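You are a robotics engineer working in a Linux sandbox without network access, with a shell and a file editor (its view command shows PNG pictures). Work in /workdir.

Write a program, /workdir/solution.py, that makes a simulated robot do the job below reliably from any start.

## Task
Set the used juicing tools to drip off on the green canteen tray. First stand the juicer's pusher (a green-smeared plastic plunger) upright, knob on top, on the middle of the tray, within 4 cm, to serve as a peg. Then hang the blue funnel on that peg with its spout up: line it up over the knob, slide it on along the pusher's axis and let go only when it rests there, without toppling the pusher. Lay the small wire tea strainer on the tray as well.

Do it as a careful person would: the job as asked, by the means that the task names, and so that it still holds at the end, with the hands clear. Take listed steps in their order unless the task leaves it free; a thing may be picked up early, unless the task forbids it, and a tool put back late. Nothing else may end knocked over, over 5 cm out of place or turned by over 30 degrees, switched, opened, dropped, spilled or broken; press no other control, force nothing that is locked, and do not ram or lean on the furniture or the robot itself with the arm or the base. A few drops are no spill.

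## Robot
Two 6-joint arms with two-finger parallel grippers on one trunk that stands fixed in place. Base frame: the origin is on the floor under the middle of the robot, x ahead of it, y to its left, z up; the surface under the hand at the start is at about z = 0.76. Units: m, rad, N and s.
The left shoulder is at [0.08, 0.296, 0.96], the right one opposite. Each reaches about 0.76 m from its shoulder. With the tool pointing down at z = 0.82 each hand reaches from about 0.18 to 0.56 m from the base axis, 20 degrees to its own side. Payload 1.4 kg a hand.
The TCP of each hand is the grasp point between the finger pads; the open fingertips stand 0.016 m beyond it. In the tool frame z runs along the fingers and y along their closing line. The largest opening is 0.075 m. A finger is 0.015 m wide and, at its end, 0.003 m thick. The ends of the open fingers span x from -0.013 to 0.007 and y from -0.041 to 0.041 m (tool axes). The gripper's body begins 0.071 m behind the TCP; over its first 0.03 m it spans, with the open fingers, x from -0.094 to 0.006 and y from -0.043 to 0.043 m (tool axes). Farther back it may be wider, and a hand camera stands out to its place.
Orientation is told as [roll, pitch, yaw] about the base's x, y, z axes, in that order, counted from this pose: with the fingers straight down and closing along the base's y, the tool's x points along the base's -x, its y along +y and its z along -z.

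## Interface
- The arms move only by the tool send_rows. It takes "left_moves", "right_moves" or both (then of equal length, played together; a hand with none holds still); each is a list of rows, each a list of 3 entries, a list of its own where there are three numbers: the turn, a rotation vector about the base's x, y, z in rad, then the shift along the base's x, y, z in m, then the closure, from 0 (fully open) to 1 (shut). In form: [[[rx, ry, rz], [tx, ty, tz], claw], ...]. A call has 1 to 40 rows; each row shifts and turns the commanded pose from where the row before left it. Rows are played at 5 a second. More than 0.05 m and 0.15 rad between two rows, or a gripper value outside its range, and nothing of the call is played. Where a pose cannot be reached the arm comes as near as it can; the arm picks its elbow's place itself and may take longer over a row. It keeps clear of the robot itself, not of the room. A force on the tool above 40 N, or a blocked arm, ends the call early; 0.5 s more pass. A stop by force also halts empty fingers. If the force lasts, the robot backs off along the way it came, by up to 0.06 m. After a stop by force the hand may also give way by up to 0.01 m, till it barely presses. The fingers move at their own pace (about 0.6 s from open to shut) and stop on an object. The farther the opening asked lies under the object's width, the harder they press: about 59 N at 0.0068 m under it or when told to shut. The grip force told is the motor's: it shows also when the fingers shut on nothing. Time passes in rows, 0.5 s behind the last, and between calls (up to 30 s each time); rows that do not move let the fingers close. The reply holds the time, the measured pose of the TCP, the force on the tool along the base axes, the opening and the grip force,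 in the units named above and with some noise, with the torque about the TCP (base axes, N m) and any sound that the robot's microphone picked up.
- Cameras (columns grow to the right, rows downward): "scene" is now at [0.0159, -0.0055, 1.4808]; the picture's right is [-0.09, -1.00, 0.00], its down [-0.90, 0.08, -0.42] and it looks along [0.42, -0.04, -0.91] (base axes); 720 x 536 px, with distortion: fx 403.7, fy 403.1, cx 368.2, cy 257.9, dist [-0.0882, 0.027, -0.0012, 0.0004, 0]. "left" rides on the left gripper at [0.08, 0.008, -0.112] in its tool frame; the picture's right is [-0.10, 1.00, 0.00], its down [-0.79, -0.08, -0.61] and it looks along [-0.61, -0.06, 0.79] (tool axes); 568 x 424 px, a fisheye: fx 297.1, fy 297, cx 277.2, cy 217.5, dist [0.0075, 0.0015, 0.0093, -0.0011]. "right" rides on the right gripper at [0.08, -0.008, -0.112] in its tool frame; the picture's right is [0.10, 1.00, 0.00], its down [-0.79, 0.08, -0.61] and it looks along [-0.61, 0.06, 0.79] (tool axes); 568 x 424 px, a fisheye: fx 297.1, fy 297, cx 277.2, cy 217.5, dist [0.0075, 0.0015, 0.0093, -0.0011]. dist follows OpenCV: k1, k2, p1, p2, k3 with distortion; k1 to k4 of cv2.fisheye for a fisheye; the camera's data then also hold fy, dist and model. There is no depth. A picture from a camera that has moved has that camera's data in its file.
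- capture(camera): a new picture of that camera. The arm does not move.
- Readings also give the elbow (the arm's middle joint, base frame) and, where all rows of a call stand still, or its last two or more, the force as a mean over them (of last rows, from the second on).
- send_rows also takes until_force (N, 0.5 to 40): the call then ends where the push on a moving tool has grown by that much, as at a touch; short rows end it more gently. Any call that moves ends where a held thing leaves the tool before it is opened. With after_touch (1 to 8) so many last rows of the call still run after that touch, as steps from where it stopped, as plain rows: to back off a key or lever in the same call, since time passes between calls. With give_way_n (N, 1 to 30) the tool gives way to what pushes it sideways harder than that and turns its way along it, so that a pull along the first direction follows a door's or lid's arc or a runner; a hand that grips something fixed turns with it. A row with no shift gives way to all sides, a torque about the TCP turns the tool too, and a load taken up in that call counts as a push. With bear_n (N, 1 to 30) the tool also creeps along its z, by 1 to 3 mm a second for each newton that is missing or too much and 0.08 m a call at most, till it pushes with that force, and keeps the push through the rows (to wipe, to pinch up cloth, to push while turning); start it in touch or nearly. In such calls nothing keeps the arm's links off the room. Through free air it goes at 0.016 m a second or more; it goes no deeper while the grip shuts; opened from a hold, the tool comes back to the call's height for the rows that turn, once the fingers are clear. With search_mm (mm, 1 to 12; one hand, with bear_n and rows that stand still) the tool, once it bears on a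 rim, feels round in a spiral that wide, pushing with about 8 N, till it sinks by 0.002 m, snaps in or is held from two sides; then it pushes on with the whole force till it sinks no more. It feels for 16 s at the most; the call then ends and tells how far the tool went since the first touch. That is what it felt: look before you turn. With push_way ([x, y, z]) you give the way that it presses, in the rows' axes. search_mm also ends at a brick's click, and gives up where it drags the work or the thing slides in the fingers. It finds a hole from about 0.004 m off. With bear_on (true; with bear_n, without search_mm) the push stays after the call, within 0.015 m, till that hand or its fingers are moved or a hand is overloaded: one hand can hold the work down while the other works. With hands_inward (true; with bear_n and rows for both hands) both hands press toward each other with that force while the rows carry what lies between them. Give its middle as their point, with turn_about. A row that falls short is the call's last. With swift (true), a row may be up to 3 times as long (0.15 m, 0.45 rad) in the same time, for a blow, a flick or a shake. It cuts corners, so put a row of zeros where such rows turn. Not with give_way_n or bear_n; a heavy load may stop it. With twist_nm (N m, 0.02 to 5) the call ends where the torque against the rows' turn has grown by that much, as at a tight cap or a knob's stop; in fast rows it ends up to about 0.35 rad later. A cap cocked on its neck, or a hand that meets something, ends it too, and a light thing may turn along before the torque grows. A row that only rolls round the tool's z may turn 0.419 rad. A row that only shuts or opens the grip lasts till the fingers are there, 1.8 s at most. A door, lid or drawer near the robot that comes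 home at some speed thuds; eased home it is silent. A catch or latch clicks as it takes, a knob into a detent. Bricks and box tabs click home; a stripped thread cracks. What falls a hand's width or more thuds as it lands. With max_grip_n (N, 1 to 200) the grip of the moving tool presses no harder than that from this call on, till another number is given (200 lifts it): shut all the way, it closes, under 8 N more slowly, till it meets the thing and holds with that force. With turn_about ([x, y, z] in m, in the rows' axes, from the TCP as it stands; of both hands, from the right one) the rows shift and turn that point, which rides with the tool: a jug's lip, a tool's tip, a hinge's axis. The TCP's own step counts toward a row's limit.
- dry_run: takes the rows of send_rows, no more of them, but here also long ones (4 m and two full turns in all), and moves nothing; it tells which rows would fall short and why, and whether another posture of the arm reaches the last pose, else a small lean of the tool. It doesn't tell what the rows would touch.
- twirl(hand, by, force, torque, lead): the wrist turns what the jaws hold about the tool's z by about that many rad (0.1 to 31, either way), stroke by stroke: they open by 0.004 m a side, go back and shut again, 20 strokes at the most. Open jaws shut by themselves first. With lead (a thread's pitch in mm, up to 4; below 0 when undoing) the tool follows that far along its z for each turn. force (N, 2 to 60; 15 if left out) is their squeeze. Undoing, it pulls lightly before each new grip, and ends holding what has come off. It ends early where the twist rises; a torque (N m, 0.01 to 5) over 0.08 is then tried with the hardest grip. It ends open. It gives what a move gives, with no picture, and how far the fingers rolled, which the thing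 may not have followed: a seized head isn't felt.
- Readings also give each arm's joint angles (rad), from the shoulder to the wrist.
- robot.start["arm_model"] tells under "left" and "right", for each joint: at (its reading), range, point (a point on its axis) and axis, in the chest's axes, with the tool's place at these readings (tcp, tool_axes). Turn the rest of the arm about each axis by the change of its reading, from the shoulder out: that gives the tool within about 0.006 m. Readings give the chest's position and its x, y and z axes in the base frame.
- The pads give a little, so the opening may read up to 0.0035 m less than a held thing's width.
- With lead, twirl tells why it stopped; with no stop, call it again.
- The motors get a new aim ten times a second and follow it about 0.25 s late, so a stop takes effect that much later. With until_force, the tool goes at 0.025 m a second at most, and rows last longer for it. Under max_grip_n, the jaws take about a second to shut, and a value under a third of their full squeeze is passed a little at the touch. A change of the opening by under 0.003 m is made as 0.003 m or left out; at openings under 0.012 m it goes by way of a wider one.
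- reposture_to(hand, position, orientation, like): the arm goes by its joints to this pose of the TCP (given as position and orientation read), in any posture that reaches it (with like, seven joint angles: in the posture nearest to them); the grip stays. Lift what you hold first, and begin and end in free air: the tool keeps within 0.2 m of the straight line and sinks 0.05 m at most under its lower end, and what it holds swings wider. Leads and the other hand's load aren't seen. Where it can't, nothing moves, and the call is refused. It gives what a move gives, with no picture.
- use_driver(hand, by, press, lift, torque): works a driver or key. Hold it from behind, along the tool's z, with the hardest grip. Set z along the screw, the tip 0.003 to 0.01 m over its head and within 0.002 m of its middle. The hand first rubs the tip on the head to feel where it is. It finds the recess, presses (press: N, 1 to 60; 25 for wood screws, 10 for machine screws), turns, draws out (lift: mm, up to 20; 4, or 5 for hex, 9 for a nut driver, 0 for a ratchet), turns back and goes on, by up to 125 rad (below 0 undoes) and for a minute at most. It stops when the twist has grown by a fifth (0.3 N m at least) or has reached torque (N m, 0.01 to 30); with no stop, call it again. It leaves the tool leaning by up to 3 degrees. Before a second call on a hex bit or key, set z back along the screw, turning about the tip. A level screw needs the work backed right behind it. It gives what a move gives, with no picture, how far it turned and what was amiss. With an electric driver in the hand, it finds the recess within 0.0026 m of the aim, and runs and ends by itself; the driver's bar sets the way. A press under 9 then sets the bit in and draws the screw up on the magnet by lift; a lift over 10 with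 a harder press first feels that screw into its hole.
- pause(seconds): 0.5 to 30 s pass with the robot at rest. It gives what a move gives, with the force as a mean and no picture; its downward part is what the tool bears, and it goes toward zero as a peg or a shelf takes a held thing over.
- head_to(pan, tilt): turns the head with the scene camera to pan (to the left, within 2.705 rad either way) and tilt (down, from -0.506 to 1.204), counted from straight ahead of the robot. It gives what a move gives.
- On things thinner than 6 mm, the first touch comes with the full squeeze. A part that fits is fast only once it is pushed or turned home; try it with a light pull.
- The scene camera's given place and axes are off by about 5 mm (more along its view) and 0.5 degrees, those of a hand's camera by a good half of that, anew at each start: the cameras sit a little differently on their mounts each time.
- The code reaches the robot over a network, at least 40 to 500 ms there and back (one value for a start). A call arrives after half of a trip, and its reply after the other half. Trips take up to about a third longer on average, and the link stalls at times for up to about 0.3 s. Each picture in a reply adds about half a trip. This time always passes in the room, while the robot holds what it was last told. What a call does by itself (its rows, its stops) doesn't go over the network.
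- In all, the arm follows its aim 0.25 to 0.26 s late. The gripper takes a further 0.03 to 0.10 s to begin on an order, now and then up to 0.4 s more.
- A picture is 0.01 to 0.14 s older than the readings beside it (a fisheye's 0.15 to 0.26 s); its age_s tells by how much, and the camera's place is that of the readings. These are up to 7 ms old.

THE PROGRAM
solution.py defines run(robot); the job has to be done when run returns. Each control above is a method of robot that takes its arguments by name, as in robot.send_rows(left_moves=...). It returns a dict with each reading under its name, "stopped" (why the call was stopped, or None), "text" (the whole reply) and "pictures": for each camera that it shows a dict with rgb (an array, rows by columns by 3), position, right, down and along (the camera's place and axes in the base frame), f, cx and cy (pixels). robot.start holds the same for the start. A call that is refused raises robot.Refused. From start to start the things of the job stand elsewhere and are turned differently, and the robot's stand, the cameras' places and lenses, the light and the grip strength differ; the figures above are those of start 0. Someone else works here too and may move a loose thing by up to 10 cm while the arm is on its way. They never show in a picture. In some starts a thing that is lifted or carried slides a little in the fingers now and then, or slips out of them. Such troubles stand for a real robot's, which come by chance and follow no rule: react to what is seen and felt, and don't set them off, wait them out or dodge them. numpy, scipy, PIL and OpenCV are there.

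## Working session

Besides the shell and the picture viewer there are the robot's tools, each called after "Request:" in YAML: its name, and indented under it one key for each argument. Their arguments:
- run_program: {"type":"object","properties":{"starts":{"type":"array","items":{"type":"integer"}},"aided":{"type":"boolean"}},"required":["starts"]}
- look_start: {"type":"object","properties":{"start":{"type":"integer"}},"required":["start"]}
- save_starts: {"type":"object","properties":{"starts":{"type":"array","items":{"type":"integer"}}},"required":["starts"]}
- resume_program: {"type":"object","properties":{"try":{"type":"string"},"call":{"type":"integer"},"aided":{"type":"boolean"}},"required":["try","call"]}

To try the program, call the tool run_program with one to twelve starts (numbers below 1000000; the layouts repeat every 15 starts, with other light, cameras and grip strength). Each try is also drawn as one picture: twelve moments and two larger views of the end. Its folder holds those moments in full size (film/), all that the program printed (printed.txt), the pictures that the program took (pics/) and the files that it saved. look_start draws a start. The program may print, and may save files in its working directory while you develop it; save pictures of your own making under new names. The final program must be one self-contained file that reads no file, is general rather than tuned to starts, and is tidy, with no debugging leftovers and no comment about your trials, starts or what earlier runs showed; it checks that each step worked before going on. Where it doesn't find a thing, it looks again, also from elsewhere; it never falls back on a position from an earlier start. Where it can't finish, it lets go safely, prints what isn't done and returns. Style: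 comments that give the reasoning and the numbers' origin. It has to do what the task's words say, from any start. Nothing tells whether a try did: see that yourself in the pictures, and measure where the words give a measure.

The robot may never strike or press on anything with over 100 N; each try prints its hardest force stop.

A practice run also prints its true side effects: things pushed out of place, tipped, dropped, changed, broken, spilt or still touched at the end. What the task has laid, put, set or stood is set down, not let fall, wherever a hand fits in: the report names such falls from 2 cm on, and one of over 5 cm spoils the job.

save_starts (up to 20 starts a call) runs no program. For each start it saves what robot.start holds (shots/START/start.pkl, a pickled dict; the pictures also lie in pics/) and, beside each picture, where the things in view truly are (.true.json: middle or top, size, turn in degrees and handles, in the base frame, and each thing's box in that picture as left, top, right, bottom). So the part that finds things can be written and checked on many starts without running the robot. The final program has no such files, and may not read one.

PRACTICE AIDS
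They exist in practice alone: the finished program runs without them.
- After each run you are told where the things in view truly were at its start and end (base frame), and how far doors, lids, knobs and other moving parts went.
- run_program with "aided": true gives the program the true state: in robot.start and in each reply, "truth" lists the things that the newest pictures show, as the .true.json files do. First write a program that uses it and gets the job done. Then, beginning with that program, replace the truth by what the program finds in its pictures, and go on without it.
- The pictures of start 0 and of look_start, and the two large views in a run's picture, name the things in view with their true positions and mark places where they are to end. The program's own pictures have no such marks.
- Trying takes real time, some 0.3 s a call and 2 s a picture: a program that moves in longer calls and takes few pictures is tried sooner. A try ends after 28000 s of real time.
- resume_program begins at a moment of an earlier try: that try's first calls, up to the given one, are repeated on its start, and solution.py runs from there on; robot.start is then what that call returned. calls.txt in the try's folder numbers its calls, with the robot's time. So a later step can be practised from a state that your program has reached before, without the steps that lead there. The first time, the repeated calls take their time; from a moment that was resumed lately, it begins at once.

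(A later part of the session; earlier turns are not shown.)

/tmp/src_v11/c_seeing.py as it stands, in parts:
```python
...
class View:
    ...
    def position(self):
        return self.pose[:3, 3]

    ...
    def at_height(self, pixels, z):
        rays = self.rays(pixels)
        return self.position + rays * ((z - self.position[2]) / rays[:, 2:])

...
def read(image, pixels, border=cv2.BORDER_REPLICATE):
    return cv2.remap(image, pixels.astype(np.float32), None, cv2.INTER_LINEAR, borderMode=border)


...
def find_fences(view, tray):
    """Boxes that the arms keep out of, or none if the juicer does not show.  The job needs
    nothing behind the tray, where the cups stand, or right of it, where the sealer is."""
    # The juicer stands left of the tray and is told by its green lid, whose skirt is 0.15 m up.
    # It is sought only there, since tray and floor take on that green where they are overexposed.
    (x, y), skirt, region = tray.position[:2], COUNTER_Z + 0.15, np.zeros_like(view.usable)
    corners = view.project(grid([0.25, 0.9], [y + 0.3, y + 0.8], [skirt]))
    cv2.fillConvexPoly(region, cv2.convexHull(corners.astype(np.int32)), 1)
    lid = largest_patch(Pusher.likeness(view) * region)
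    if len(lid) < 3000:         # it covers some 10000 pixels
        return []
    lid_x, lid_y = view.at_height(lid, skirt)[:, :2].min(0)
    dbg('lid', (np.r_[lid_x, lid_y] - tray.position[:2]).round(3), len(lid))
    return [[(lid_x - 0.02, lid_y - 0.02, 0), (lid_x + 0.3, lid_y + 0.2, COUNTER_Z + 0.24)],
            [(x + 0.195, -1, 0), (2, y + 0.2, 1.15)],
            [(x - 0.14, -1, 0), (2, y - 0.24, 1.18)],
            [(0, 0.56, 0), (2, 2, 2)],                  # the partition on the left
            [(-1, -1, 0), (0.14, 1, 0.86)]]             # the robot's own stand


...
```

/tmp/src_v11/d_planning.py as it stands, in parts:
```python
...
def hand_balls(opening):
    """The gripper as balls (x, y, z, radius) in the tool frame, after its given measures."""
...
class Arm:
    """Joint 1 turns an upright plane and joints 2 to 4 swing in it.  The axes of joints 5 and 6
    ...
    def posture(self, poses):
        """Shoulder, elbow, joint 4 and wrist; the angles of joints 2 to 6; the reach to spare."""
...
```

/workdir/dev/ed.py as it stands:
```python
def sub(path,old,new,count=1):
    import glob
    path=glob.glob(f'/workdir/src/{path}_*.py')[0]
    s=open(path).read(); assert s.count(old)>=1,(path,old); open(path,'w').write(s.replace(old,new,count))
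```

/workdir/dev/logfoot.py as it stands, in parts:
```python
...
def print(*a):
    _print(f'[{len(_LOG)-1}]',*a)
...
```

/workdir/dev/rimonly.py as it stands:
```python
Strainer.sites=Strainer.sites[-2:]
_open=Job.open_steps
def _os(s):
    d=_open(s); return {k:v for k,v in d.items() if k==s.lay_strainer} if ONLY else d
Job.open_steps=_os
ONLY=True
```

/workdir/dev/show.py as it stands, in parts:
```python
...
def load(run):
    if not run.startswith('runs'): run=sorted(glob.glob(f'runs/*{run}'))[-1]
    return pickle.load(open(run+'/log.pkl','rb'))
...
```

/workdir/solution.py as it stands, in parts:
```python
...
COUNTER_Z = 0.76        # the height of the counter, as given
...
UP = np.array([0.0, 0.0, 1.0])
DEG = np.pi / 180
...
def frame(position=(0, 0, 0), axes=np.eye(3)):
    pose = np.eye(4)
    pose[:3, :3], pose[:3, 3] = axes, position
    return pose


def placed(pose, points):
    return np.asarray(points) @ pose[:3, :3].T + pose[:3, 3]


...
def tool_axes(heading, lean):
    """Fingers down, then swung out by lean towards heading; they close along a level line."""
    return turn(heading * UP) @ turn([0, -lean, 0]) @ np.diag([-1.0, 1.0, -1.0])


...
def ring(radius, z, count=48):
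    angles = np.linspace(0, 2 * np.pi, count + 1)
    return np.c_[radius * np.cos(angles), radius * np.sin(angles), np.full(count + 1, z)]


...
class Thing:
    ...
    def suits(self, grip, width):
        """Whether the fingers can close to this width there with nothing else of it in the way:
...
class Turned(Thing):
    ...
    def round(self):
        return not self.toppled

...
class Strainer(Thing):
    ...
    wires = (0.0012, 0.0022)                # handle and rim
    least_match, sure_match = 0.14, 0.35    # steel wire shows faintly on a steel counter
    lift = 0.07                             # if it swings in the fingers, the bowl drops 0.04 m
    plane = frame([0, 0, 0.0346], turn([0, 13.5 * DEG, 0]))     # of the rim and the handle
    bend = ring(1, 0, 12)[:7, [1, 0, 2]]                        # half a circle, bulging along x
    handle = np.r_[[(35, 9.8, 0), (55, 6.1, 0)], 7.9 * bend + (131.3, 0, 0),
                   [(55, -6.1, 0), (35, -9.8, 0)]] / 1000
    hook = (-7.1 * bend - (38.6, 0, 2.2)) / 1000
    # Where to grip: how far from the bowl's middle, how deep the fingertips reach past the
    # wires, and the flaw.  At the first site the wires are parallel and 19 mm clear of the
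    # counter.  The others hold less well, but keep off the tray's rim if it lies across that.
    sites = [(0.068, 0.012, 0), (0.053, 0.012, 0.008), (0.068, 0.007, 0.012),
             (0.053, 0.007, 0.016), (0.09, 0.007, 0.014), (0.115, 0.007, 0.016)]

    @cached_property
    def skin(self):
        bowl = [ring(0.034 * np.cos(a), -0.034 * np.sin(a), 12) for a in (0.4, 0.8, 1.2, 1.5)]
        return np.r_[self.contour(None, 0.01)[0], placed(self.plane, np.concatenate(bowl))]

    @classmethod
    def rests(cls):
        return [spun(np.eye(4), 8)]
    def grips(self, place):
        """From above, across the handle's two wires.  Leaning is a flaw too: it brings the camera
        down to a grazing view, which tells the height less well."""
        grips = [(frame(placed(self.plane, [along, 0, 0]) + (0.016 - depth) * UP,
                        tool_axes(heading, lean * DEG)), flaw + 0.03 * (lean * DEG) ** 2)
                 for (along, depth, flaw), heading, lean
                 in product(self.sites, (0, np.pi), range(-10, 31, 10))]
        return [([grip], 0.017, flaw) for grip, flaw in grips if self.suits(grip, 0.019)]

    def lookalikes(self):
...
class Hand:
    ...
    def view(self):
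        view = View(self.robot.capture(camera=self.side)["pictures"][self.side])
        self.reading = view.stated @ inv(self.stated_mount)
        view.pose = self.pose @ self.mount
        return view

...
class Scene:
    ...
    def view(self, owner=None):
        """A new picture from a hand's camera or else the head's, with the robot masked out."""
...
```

```bash
cd /workdir && grep -n -A9 "lid_x, lid_y = " src/c_seeing.py; python3 - <<'EOF'
exec(open('/workdir/dev/ed.py').read())
import re
p='/workdir/src/c_seeing.py'; s=open(p).read()
a=s.index("    lid_x, lid_y = view.at_height"); b=s.index("# the robot's own stand\n")+len("# the robot's own stand\n")
s=s[:a]+'''    return fences(view.at_height(lid, skirt)[:, :2].min(0), tray)


def fences(lid, tray):
    """The boxes, given the least x and y of the lid's green.

    The juicer's ends are half round, of radius 0.081 m, about two axes 0.093 m apart.  The green
    tells the front axis to about 0.004 m, and three times that is added all round.
    """
    (x, y), axis = tray.position[:2], np.r_[lid + [0.078, 0.072], COUNTER_Z]
    juicer = [[(-dx, -dy, 0), (0.093 + dx, dy, 0.24)] for dx, dy, _ in ring(0.093, 0, 32)[1:8]]
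    beside = [[(-0.121, -0.042, 0), (0, 0.042, 0.072)],     # the handle of its pulp box
              [(0.02, -0.057, 0), (0.28, 1, 0.24)],         # the cups behind and left of it
              [(-1, 0.243, 0), (2, 2, 2)]]                  # the partition on the left
    return [*(axis + np.array(juicer + beside)),
            [(x + 0.195, -1, 0), (2, y + 0.2, 1.15)],
            [(x - 0.14, -1, 0), (2, y - 0.24, 1.18)],
            [(-1, -1, 0), (0.14, 1, 0.86)]]                 # the robot's own stand
'''+s[b:]
open(p,'w').write(s)
sub('b', '''        """From above, across the handle's two wires.  Leaning is a flaw too: it brings the camera
        down to a grazing view, which tells the height less well."""
        grips = [(frame(placed(self.plane, [along, 0, 0]) + (0.016 - depth) * UP,
                        tool_axes(heading, lean * DEG)), flaw + 0.03 * (lean * DEG) ** 2)
                 for (along, depth, flaw), heading, lean
                 in product(self.sites, (0, np.pi), range(-10, 31, 10))]
        return [([grip], 0.017, flaw) for grip, flaw in grips if self.suits(grip, 0.019)]
''', '''        """From above, across the handle's two wires or on the rim.  Leaning is a flaw too: it
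        brings the camera down to a grazing view, which tells the height less well."""
        grips = [(frame(placed(self.plane, [along, aside, 0]) + (0.016 - depth) * UP,
                        tool_axes(heading, lean * DEG)), width, flaw + 0.03 * (lean * DEG) ** 2)
                 for (along, aside, width, depth, flaw), heading, lean
                 in product(self.sites, (0, np.pi), range(-10, 31, 10))]
        return [([grip], width, flaw) for grip, width, flaw in grips
                if width < 0.01 or self.suits(grip, 0.019)]
''')
sub('b', '''    # Where to grip: how far from the bowl's middle, how deep the fingertips reach past the
    # wires, and the flaw.  At the first site the wires are parallel and 19 mm clear of the
    # counter.  The others hold less well, but keep off the tray's rim if it lies across that.
    sites = [(0.068, 0.012, 0), (0.053, 0.012, 0.008), (0.068, 0.007, 0.012),
             (0.053, 0.007, 0.016), (0.09, 0.007, 0.014), (0.115, 0.007, 0.016)]
''', '''    # Where to grip: x and y from the bowl's middle, the width there, how deep the fingertips reach
    # past the wire, and the flaw.  At the first site the handle's wires are parallel and 19 mm
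    # clear of the counter.  The next ones hold less well, but keep off the tray's rim if it lies
    # across that.  The last ones, with a finger in the bowl, are for when it lies along a wall.
    sites = [(0.068, 0, 0.017, 0.012, 0), (0.053, 0, 0.017, 0.012, 0.008),
             (0.068, 0, 0.017, 0.007, 0.012), (0.053, 0, 0.017, 0.007, 0.016),
             (0.09, 0, 0.017, 0.007, 0.014), (0.115, 0, 0.017, 0.007, 0.016),
             (0, 0.033, 0.004, 0.012, 0.035), (0, -0.033, 0.004, 0.012, 0.035)]
''')
print('edited')
EOF
python3 dev/build.py dev/logfoot.py dev/rimonly.py && grep -c "0.033, 0.004" solution.py
```

```text
275:    lid_x, lid_y = view.at_height(lid, skirt)[:, :2].min(0)
276-    dbg('lid', (np.r_[lid_x, lid_y] - tray.position[:2]).round(3), len(lid))
277-    return [[(lid_x - 0.02, lid_y - 0.02, 0), (lid_x + 0.3, lid_y + 0.2, COUNTER_Z + 0.24)],
278-            [(x + 0.195, -1, 0), (2, y + 0.2, 1.15)],
279-            [(x - 0.14, -1, 0), (2, y - 0.24, 1.18)],
280-            [(0, 0.56, 0), (2, 2, 2)],                  # the partition on the left
281-            [(-1, -1, 0), (0.14, 1, 0.86)]]             # the robot's own stand
282-
283-
284-def candidates(views, kind, height, boxes):
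edited
1636 lines
1
```

Request:
run_program:
  starts: [14,6]
  aided: true

```text
start 14: the program ran to its end; ended at 400 s after 271 calls; force stops 0; side effects: none; picture: runs/037_start14/film.png
truly, at the start (base frame, m): juicer pusher middle [0.648, 0.19, 0.833], turned 89.0 degrees; serving tray top [0.39, -0.14, 0.764], turned -90.0 degrees; funnel middle [0.407, 0.171, 0.822], turned 19.0 degrees; tea strainer middle [0.229, 0.336, 0.784], turned 93.0 degrees; canteen tray middle [0.39, -0.14, 0.771], turned -90.0 degrees; pulp lump middle [0.355, 0.371, 0.792], turned 99.0 degrees; pulp box middle [0.356, 0.367, 0.805], turned -90.0 degrees; cup sealer middle [0.352, -0.507, 0.97], turned -90.0 degrees; left juicer latch middle [0.439, 0.451, 0.89], turned to 0.0 degrees (shut 0.0, open 28.0); pulp lump middle [0.358, 0.351, 0.795], turned 160.0 degrees; sealer drawer middle [0.316, -0.512, 0.822], slid to 0.0 (shut 0.0, open 0.125); yellow power lead middle [0.395, 0.63, 1.003]; plastic cup middle [0.491, 0.504, 0.823], turned 110.0 degrees; juicer lid middle [0.462, 0.367, 0.947], turned -90.0 degrees; juicer middle [0.484, 0.367, 0.835], turned -90.0 degrees; juicer strainer middle [0.49, 0.361, 0.889], turned -90.0 degrees
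truly, at the end (base frame, m): juicer pusher middle [0.648, 0.19, 0.833], turned 89.0 degrees; serving tray top [0.39, -0.14, 0.764], turned -90.0 degrees; funnel middle [0.409, 0.174, 0.822], turned 19.0 degrees; tea strainer middle [0.355, -0.013, 0.788], turned -149.0 degrees; juicer lid middle [0.462, 0.367, 0.947], turned -90.0 degrees; right juicer latch middle [0.439, 0.283, 0.89], turned to 0.0 degrees (shut 0.0, open 28.0); left juicer latch middle [0.439, 0.451, 0.89], turned to 0.0 degrees (shut 0.0, open 28.0); film roll middle [0.356, -0.512, 1.152], turned to -0.0 degrees (shut 0.0, open 360.0); pulp lump middle [0.358, 0.351, 0.795], turned 160.0 degrees; pulp box middle [0.356, 0.367, 0.805], turned -90.0 degrees; pulp lump middle [0.355, 0.371, 0.792], turned 99.0 degrees; cup sealer middle [0.352, -0.507, 0.97], turned -90.0 degrees; sealer plate middle [0.341, -0.512, 0.944], slid to -0.0 (shut 0.0, open 0.026); juicer strainer middle [0.49, 0.361, 0.889], turned -90.0 degrees; yellow power lead middle [0.395, 0.63, 1.003]; pulp lump middle [0.358, 0.379, 0.78], turned -89.0 degrees
truly, parts that move: left juicer latch turns from 0 (shut) to 28 (open) degrees: 0 at the start, 0 to 0 on the way, 0 at the end; sealer drawer slides from 0 (shut) to 125 (open) mm: 0 at the start, 0 to 0 on the way, 0 at the end; right juicer latch turns from 0 (shut) to 28 (open) degrees: 0 at the start, 0 to 0 on the way, 0 at the end; film roll turns from 0 (shut) to 360 (open) degrees: -0 at the start, -0 to -0 on the way, -0 at the end; sealer plate slides from 0 (shut) to 26 (open) mm: -0 at the start, -0 to -0 on the way, -0 at the end; tool drawer slides from 0 (shut) to 340 (open) mm: 0 at the start, 0 to 0 on the way, 0 at the end; sealer power switch turns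 from -10 (shut) to 10 (open) degrees: -10 at the start, -10 to -10 on the way, -10 at the end
[29] Could not lay the strainer on the tray yet: the left arm was stopped: out of reach
[48] Could not lay the strainer on the tray yet: the left arm was stopped: out of reach
[67] Could not lay the strainer on the tray yet: the left arm was stopped: out of reach
[97] Could not lay the strainer on the tray yet: the strainer has slipped out of the fingers
[124] Could not lay the strainer on the tray yet: the strainer has slipped out of the fingers
[149] Could not lay the strainer on the tray yet: the strainer has slipped out of the fingers
[180] Could not lay the strainer on the tray yet: the strainer has slipped out of the fingers
[271] Done: all three tools are on the tray.

start 6: the program ran to its end; ended at 108 s after 74 calls; force stops 0; side effects: none; picture: runs/037_start6/film.png
truly, at the start (base frame, m): juicer pusher middle [0.736, 0.2, 0.833], turned 17.0 degrees; serving tray top [0.49, -0.09, 0.764], turned -90.0 degrees; funnel middle [0.508, 0.229, 0.822], turned -32.0 degrees; tea strainer middle [0.329, 0.365, 0.784], turned -93.0 degrees; canteen tray middle [0.49, -0.09, 0.771], turned -90.0 degrees; pulp lump middle [0.455, 0.421, 0.792], turned 99.0 degrees; pulp box middle [0.456, 0.417, 0.805], turned -90.0 degrees; pulp lump middle [0.458, 0.429, 0.78], turned -89.0 degrees; right juicer latch middle [0.539, 0.333, 0.89], turned to 0.0 degrees (shut 0.0, open 28.0); sealer drawer middle [0.416, -0.462, 0.822], slid to 0.0 (shut 0.0, open 0.125); sealer plate middle [0.441, -0.462, 0.944], slid to -0.0 (shut 0.0, open 0.026); cup sealer middle [0.452, -0.457, 0.97], turned -90.0 degrees; juicer lid middle [0.562, 0.417, 0.947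], turned -90.0 degrees; juicer middle [0.584, 0.417, 0.835], turned -90.0 degrees; juicer strainer middle [0.59, 0.411, 0.889], turned -90.0 degrees; tool drawer middle [0.488, 0.25, 0.647], slid to 0.0 (shut 0.0, open 0.34)
truly, at the end (base frame, m): juicer pusher middle [0.736, 0.2, 0.833], turned 17.0 degrees; serving tray top [0.49, -0.09, 0.764], turned -90.0 degrees; funnel middle [0.508, 0.229, 0.822], turned -32.0 degrees; tea strainer middle [0.456, 0.038, 0.788], turned -149.0 degrees; film roll middle [0.456, -0.462, 1.152], turned to -0.0 degrees (shut 0.0, open 360.0); sealer plate middle [0.441, -0.462, 0.944], slid to -0.0 (shut 0.0, open 0.026); cup sealer middle [0.452, -0.457, 0.97], turned -90.0 degrees; right juicer latch middle [0.539, 0.333, 0.89], turned to 0.0 degrees (shut 0.0, open 28.0); sealer power switch middle [0.386, -0.547, 1.006], turned to -10.0 degrees (shut -10.0, open 10.0); juicer lid middle [0.562, 0.417, 0.947], turned -90.0 degrees; pulp lump middle [0.458, 0.401, 0.795], turned 160.0 degrees; pulp lump middle [0.455, 0.421, 0.792], turned 99.0 degrees; pulp box middle [0.456, 0.417, 0.805], turned -90.0 degrees; pulp lump middle [0.459, 0.4, 0.779], turned -39.0 degrees; pulp lump middle [0.458, 0.429, 0.78], turned -89.0 degrees; pulp lump middle [0.488, 0.399, 0.789], turned -108.0 degrees
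truly, parts that move: right juicer latch turns from 0 (shut) to 28 (open) degrees: 0 at the start, 0 to 0 on the way, 0 at the end; sealer drawer slides from 0 (shut) to 125 (open) mm: 0 at the start, 0 to 0 on the way, 0 at the end; sealer plate slides from 0 (shut) to 26 (open) mm: -0 at the start, -0 to -0 on the way, -0 at the end; tool drawer slides from 0 (shut) to 340 (open) mm: 0 at the start, 0 to 0 on the way, 0 at the end; film roll turns from 0 (shut) to 360 (open) degrees: -0 at the start, -0 to -0 on the way, -0 at the end; sealer power switch turns from -10 (shut) to 10 (open) degrees: -10 at the start, -10 to -10 on the way, -10 at the end; left juicer latch turns from 0 (shut) to 28 (open) degrees: 0 at the start, 0 to 0 on the way, 0 at the end
[74] Done: all three tools are on the tray.
```

```bash
cd /workdir && cat > dev/evs.py <<'EOF'
import pickle,sys,glob
for f in sorted(glob.glob(f'runs/{sys.argv[1]}*/log.pkl')):
    d=pickle.load(open(f,'rb')); print(f)
    for c,e in d['ev']:
        if e.split()[0] in (sys.argv[2].split(',') if len(sys.argv)>2 else ('plan','place','again','lowered','rests','width','detour')): print('  ',c,e[:170])
EOF
python3 dev/evs.py 037
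```

```text
runs/037_start14/log.pkl
   14 plan left strainer 0.01 site [ 0.    -0.033  0.039] lean 10 z [-0.01  0.17 -0.98] x [ 0.05 -0.98 -0.17] 108
   35 plan left strainer 0.006 site [ 0.    -0.033  0.039] lean 10 z [ 0.01 -0.17 -0.98] x [-0.05  0.98 -0.17] 108
   54 plan left strainer 0.011 site [ 0.    -0.033  0.039] lean 20 z [-0.02  0.34 -0.94] x [ 0.05 -0.94 -0.34] 108
   75 plan left strainer 0.0 site [0.    0.033 0.039] lean 0 z [ 0. -0. -1.] x [ 0.05 -1.    0.  ] 108
   90 width 0.0048
   92 place 0.018 [-0.075  0.12   0.004  0.     0.     0.262]
   94 again the strainer has slipped out of the fingers
   105 plan left strainer 0.03 site [ 0.    -0.033  0.039] lean 0 z [ 0.12 -0.08 -0.99] x [-0.98 -0.15 -0.11] 108
   117 width 0.0021
   130 plan left strainer 0.026 site [ 0.    -0.033  0.039] lean 0 z [ 0.19  0.07 -0.98] x [-0.98  0.06 -0.19] 108
   143 width 0.0027
   157 plan left strainer 0.032 site [ 0.    -0.033  0.039] lean 10 z [ 0.06 -0.07 -1.  ] x [-0.97 -0.23 -0.04] 108
   172 width 0.0024
   188 plan left strainer 0.008 site [0.    0.033 0.039] lean 10 z [ 0.33 -0.01 -0.94] x [-0.93 -0.16 -0.33] 108
   200 width 0.0048
   203 place 0.04 [0.015 0.135 0.004 0.    0.    2.88 ]
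   205 again the strainer has slid in the fingers
   206 place 0.037 [-0.075  0.105  0.004  0.     0.     0.524]
   212 again the strainer has slid in the fingers
   214 place 0.038 [-0.075  0.105  0.004  0.     0.     0.524]
   232 again the strainer has slid in the fingers
   232 place 0.037 [-0.075  0.105  0.004  0.     0.     0.524]
   259 lowered -0.9 after 7 lag 5.5 [-0.4, -0.1, 4.7]
   263 rests True [ 1.1 -1.5 -1.8 -1.2 -0.5  0.7]
runs/037_start6/log.pkl
   8 plan left strainer 0.037 site [0.    0.033 0.039] lean 10 z [ 0.01  0.17 -0.98] x [-0.05 -0.98 -0.17] 108
   20 width 0.0039
   23 place 0.046 [-0.075  0.105  0.004  0.     0.     0.262]
   27 again the strainer has slid in the fingers
   27 place 0.041 [-0.075  0.105  0.004  0.     0.     0.524]
   62 lowered -3.1 after 9 lag 6.2 [1.5, -0.7, 5.1]
   66 rests True [ 2.5 -1.1 -4.3 -0.4 -1.5 -1.3]
```

```bash
cd /workdir && python3 - <<'EOF'
import pickle,numpy as np
d=pickle.load(open('runs/037_start14/log.pkl','rb'))
for i,(n,kw,r) in enumerate(d['log']):
    if 'left_position' not in r: continue
    t=[l for l in r['text'].splitlines() if 'reach' in l or 'stopped' in l or 'heard' in l]
    if (t and i<100) or i in range(89,97) or i in range(116,123) or i in range(142,147):
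        print(i,r['left_position'],r['left_orientation'],r['left_grip_width'],r['left_joint angles'] if t else '',[x[40:200] for x in t])
EOF
```

```text
15 [0.2043, 0.3714, 0.8764] [-0.037, -0.138, 1.422] 0.075 [-0.583, -0.375, 0.0, 2.531, 0.867, 1.649, 0.833] ["r as the arm can: row 16 (row 16: the arm would meet the robot's body; short by 0.004 m and 0.035 rad)"]
20 [0.1957, 0.3714, 0.8352] [-0.026, -0.143, 1.662] 0.0315 [-0.611, -0.328, 0.0, 2.681, 0.693, 1.682, 1.044] ["r as the arm can: row 1 (row 1: the arm would meet the robot's body; short by 0.009 m and 0.0 rad)"]
21 [0.1956, 0.3714, 0.8352] [-0.026, -0.143, 1.662] 0.0315 [-0.611, -0.328, 0.0, 2.681, 0.693, 1.682, 1.044] ["r as the arm can: row 1 (row 1: the arm would meet the robot's body; short by 0.009 m and 0.0 rad)"]
22 [0.1956, 0.3714, 0.8351] [-0.026, -0.143, 1.662] 0.0315 [-0.611, -0.328, 0.0, 2.681, 0.693, 1.682, 1.044] ["r as the arm can: row 1 (row 1: the arm would meet the robot's body; short by 0.009 m and 0.0 rad)"]
23 [0.1956, 0.3713, 0.8351] [-0.026, -0.143, 1.662] 0.0315 [-0.611, -0.328, 0.0, 2.681, 0.693, 1.682, 1.044] ["r as the arm can: row 1 (row 1: the arm would meet the robot's body; short by 0.008 m and 0.0 rad)"]
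24 [0.1956, 0.3713, 0.8351] [-0.026, -0.143, 1.662] 0.0315 [-0.611, -0.328, 0.0, 2.681, 0.693, 1.682, 1.044] ["r as the arm can: row 1 (row 1: the arm would meet the robot's body; short by 0.01 m and 0.0 rad)"]
25 [0.1956, 0.3713, 0.8351] [-0.026, -0.143, 1.662] 0.0315 [-0.611, -0.328, 0.0, 2.683, 0.693, 1.682, 1.044] ["r as the arm can: row 1 (row 1: the arm would meet the robot's body; short by 0.009 m and 0.0 rad)"]
27 [0.1955, 0.3713, 0.8351] [-0.026, -0.143, 1.662] 0.0315 [-0.611, -0.328, 0.0, 2.683, 0.693, 1.682, 1.044] ["r as the arm can: row 1 (row 1: the arm would meet the robot's body; short by 0.009 m and 0.0 rad)"]
36 [0.192, 0.3827, 0.8781] [-0.03, -0.192, -1.344] 0.075 [-0.48, -0.37, 0.0, 2.515, 1.073, 1.393, -1.833] ["r as the arm can: row 10 (row 10: the arm would meet the robot's body; short by 0.008 m and 0.035 rad)"]
39 [0.191, 0.3869, 0.8467] [-0.002, -0.197, -1.447] 0.0315 [-0.524, -0.325, 0.0, 2.621, 0.923, 1.389, -1.977] ["r as the arm can: row 4 (row 4: the arm would meet the robot's body; short by 0.005 m and 0.017 rad)"]
40 [0.1909, 0.3869, 0.8467] [-0.002, -0.197, -1.447] 0.0315 [-0.524, -0.325, 0.0, 2.621, 0.923, 1.389, -1.977] ["r as the arm can: row 1 (row 1: the arm would meet the robot's body; short by 0.007 m and 0.035 rad)"]
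41 [0.1909, 0.3869, 0.8467] [-0.002, -0.197, -1.447] 0.0315 [-0.524, -0.325, 0.0, 2.621, 0.923, 1.389, -1.977] ["r as the arm can: row 1 (row 1: the arm would meet the robot's body; short by 0.007 m and 0.035 rad)"]
42 [0.1909, 0.3869, 0.8467] [-0.002, -0.197, -1.447] 0.0315 [-0.524, -0.325, 0.0, 2.621, 0.923, 1.389, -1.977] ["r as the arm can: row 1 (row 1: the arm would meet the robot's body; short by 0.007 m and 0.035 rad)"]
43 [0.1908, 0.3869, 0.8467] [-0.002, -0.197, -1.447] 0.0315 [-0.524, -0.325, 0.0, 2.621, 0.923, 1.389, -1.977] ["r as the arm can: row 1 (row 1: the arm would meet the robot's body; short by 0.007 m and 0.035 rad)"]
44 [0.1908, 0.3869, 0.8466] [-0.002, -0.197, -1.447] 0.0315 [-0.524, -0.325, 0.0, 2.621, 0.923, 1.389, -1.977] ["r as the arm can: row 1 (row 1: the arm would meet the robot's body; short by 0.007 m and 0.035 rad)"]
46 [0.1907, 0.3869, 0.8466] [-0.002, -0.197, -1.445] 0.0315 [-0.524, -0.325, 0.0, 2.621, 0.923, 1.389, -1.977] ["r as the arm can: row 1 (row 1: the arm would meet the robot's body; short by 0.008 m and 0.017 rad)"]
55 [0.2056, 0.3657, 0.8714] [-0.03, -0.311, 1.45] 0.075 [-0.391, -0.48, 0.0, 2.608, 0.833, 1.826, 1.031] ["r as the arm can: row 17 (row 17: the arm would meet the robot's body; short by 0.01 m and 0.087 rad)"]
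58 [0.1954, 0.3673, 0.8387] [-0.047, -0.316, 1.625] 0.0324 [-0.421, -0.459, 0.0, 2.737, 0.703, 1.847, 1.175] ["r as the arm can: row 6 (row 6: the arm would meet the robot's body; short by 0.007 m and 0.035 rad)"]
59 [0.1954, 0.3673, 0.8387] [-0.047, -0.316, 1.625] 0.0324 [-0.421, -0.459, 0.0, 2.737, 0.703, 1.847, 1.175] ["r as the arm can: row 1 (row 1: the arm would meet the robot's body; short by 0.005 m and 0.017 rad)"]
60 [0.1953, 0.3673, 0.8387] [-0.047, -0.316, 1.625] 0.0324 [-0.421, -0.459, 0.0, 2.737, 0.703, 1.847, 1.175] ["r as the arm can: row 1 (row 1: the arm would meet the robot's body; short by 0.006 m and 0.017 rad)"]
61 [0.1953, 0.3673, 0.8386] [-0.045, -0.316, 1.625] 0.0324 [-0.421, -0.459, 0.0, 2.737, 0.703, 1.847, 1.175] ["r as the arm can: row 1 (row 1: the arm would meet the robot's body; short by 0.006 m and 0.017 rad)"]
62 [0.1953, 0.3673, 0.8386] [-0.045, -0.316, 1.625] 0.0324 [-0.421, -0.459, 0.0, 2.737, 0.703, 1.847, 1.175] ["r as the arm can: row 1 (row 1: the arm would meet the robot's body; short by 0.005 m and 0.017 rad)"]
63 [0.1952, 0.3672, 0.8386] [-0.045, -0.316, 1.625] 0.0324 [-0.421, -0.459, 0.0, 2.737, 0.703, 1.847, 1.175] ["r as the arm can: row 1 (row 1: the arm would meet the robot's body; short by 0.006 m and 0.017 rad)"]
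65 [0.1952, 0.3672, 0.8385] [-0.045, -0.316, 1.625] 0.0324 [-0.421, -0.459, 0.0, 2.737, 0.703, 1.847, 1.175] ["r as the arm can: row 1 (row 1: the arm would meet the robot's body; short by 0.008 m and 0.017 rad)"]
90 [0.2625, 0.381, 0.8026] [0.002, 0.04, 1.669] 0.0048  []
91 [0.2632, 0.3814, 0.8719] [0.0, 0.038, 1.67] 0.0033  []
93 [0.3002, 0.0578, 0.9564] [0.02, -0.391, -0.171] 0.0018  []
95 [0.3001, 0.0578, 0.9563] [0.02, -0.391, -0.171] 0.0018  []
96 [0.3001, 0.0576, 0.9557] [0.021, -0.389, -0.173] 0.0318  []
116 [0.2773, 0.1482, 0.8021] [0.0, -0.08, 0.132] 0.0324  []
117 [0.2818, 0.1417, 0.8072] [-0.024, -0.085, 0.132] 0.0021  []
118 [0.2732, 0.1489, 0.8633] [0.024, -0.059, 0.134] 0.0018  []
119 [0.2844, 0.141, 0.8819] [-0.026, -0.101, 0.133] 0.0018  []
120 [0.2837, 0.1404, 0.8816] [-0.035, -0.092, 0.127] 0.0018  []
122 [0.2838, 0.1404, 0.8816] [-0.035, -0.092, 0.127] 0.0018  []
142 [0.2775, 0.1398, 0.8057] [0.113, -0.145, -0.011] 0.0315  []
143 [0.2802, 0.1358, 0.8086] [0.098, -0.15, -0.012] 0.0027  []
144 [0.2771, 0.1397, 0.8686] [0.12, -0.136, -0.01] 0.0018  []
145 [0.2816, 0.1362, 0.8805] [0.103, -0.155, -0.018] 0.0018  []
```

```bash
cd /workdir && cat > dev/self.py <<'EOF'
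exec(open('dev/rig.py').read())
rows=[]
for f in sorted(glob.glob('runs/037_*/log.pkl')+glob.glob('runs/036_*/log.pkl')+glob.glob('runs/02[67]_*/log.pkl')+glob.glob('runs/01[0-9]_*/log.pkl')):
    try: d=pickle.load(open(f,'rb'))
    except Exception: continue
    st=d['log'][0][2]
    if 'arm_model' not in st: continue
    for side in ('left','right'):
        arm=Arm(st,side)
        for i,(n,kw,r) in enumerate(d['log']):
            if n!='send_rows' or side+'_moves' not in kw: continue
            P=frame(r[side+'_position'],Rotation.from_euler('xyz',r[side+'_orientation']).as_matrix()@tool_axes(0,0))
            B=hand_balls(r[side+'_grip_width']); C=placed(P,B[:,:3]); J,ang,_=arm.posture(P[None])
            m=(norm((C-arm.base)[:,:2],axis=1)-B[:,3]).min(); w=norm((J[0,3]-arm.base)[:2]); w3=norm(J[0,3]-arm.base)
            rows.append(("robot's body" in r['text'],m,w,w3,ang[0,1],P[2,3],f[5:18],i,side))
bad=[r for r in rows if r[0]]; ok=[r for r in rows if not r[0]]
seen=set()
for r in bad:
    k=(r[6],round(r[1],3))
    if k not in seen: seen.add(k); print('refused',np.round(r[1:6],3),r[6:])
for k in (1,2,3):
    print('ok, least by',k); seen=set()
    for r in sorted(ok,key=lambda r:r[k]):
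        if r[6] not in seen and len(seen)<5: seen.add(r[6]); print('   ',np.round(r[1:6],3),r[6:])
EOF
time python3 dev/self.py
```

```text
refused [0.299 0.341 0.341 1.848 0.805] ('010_start54/l', 288, 'right')
refused [0.315 0.44  0.449 1.251 0.878] ('011_start59/l', 270, 'right')
refused [0.344 0.463 0.465 1.224 0.843] ('011_start59/l', 273, 'right')
refused [0.102 0.169 0.19  2.291 0.876] ('037_start14/l', 15, 'left')
refused [0.105 0.158 0.165 2.44  0.835] ('037_start14/l', 20, 'left')
refused [0.091 0.157 0.181 2.274 0.878] ('037_start14/l', 36, 'left')
refused [0.092 0.153 0.164 2.381 0.847] ('037_start14/l', 39, 'left')
refused [0.1   0.151 0.172 2.367 0.871] ('037_start14/l', 55, 'left')
refused [0.094 0.14  0.149 2.495 0.839] ('037_start14/l', 58, 'left')
ok, least by 1
    [0.015 0.132 0.315 1.607 1.08 ] ('011_start57/l', 495, 'right')
    [0.015 0.122 0.308 1.639 1.077] ('011_start60/l', 353, 'right')
    [0.021 0.144 0.314 1.615 1.071] ('011_start59/l', 265, 'right')
    [0.024 0.149 0.31  1.639 1.062] ('010_start53/l', 189, 'right')
    [0.025 0.143 0.313 1.632 1.073] ('026_start100/', 210, 'right')
ok, least by 2
    [0.015 0.122 0.308 1.639 1.077] ('011_start60/l', 353, 'right')
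    [0.079 0.129 0.15  2.406 0.882] ('011_start59/l', 191, 'left')
    [0.015 0.132 0.315 1.607 1.08 ] ('011_start57/l', 495, 'right')
    [0.086 0.134 0.164 2.354 0.883] ('037_start14/l', 67, 'left')
    [0.025 0.143 0.313 1.632 1.073] ('026_start100/', 210, 'right')
ok, least by 3
    [0.094 0.14  0.149 2.496 0.838] ('037_start14/l', 66, 'left')
    [0.079 0.129 0.15  2.407 0.881] ('011_start59/l', 193, 'left')
    [0.123 0.181 0.182 2.416 0.799] ('012_start74/l', 135, 'left')
    [0.123 0.182 0.183 2.444 0.78 ] ('026_start104/', 223, 'left')
    [0.122 0.186 0.186 2.428 0.782] ('036_start14/l', 24, 'left')
real	0m5.003s
user	0m2.780s
sys	0m1.036s
```

```bash
cd /workdir; ls; ls runs | tail -8; wc -l src/*.py /tmp/solution_035.py; diff -rq src /tmp/src_v11
```

```text
dev
pics
runs
shots
solution.py
src
start0
035_start133
035_start134
035_start135
035_start136
036_start14
036_start6
037_start14
037_start6
   117 src/a_geometry.py
   310 src/b_things.py
   313 src/c_seeing.py
   148 src/d_planning.py
   164 src/e_hand.py
   187 src/f_scene.py
   343 src/g_job.py
  1552 /tmp/solution_035.py
  3134 total
Files src/b_things.py and /tmp/src_v11/b_things.py differ
Files src/c_seeing.py and /tmp/src_v11/c_seeing.py differ
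```

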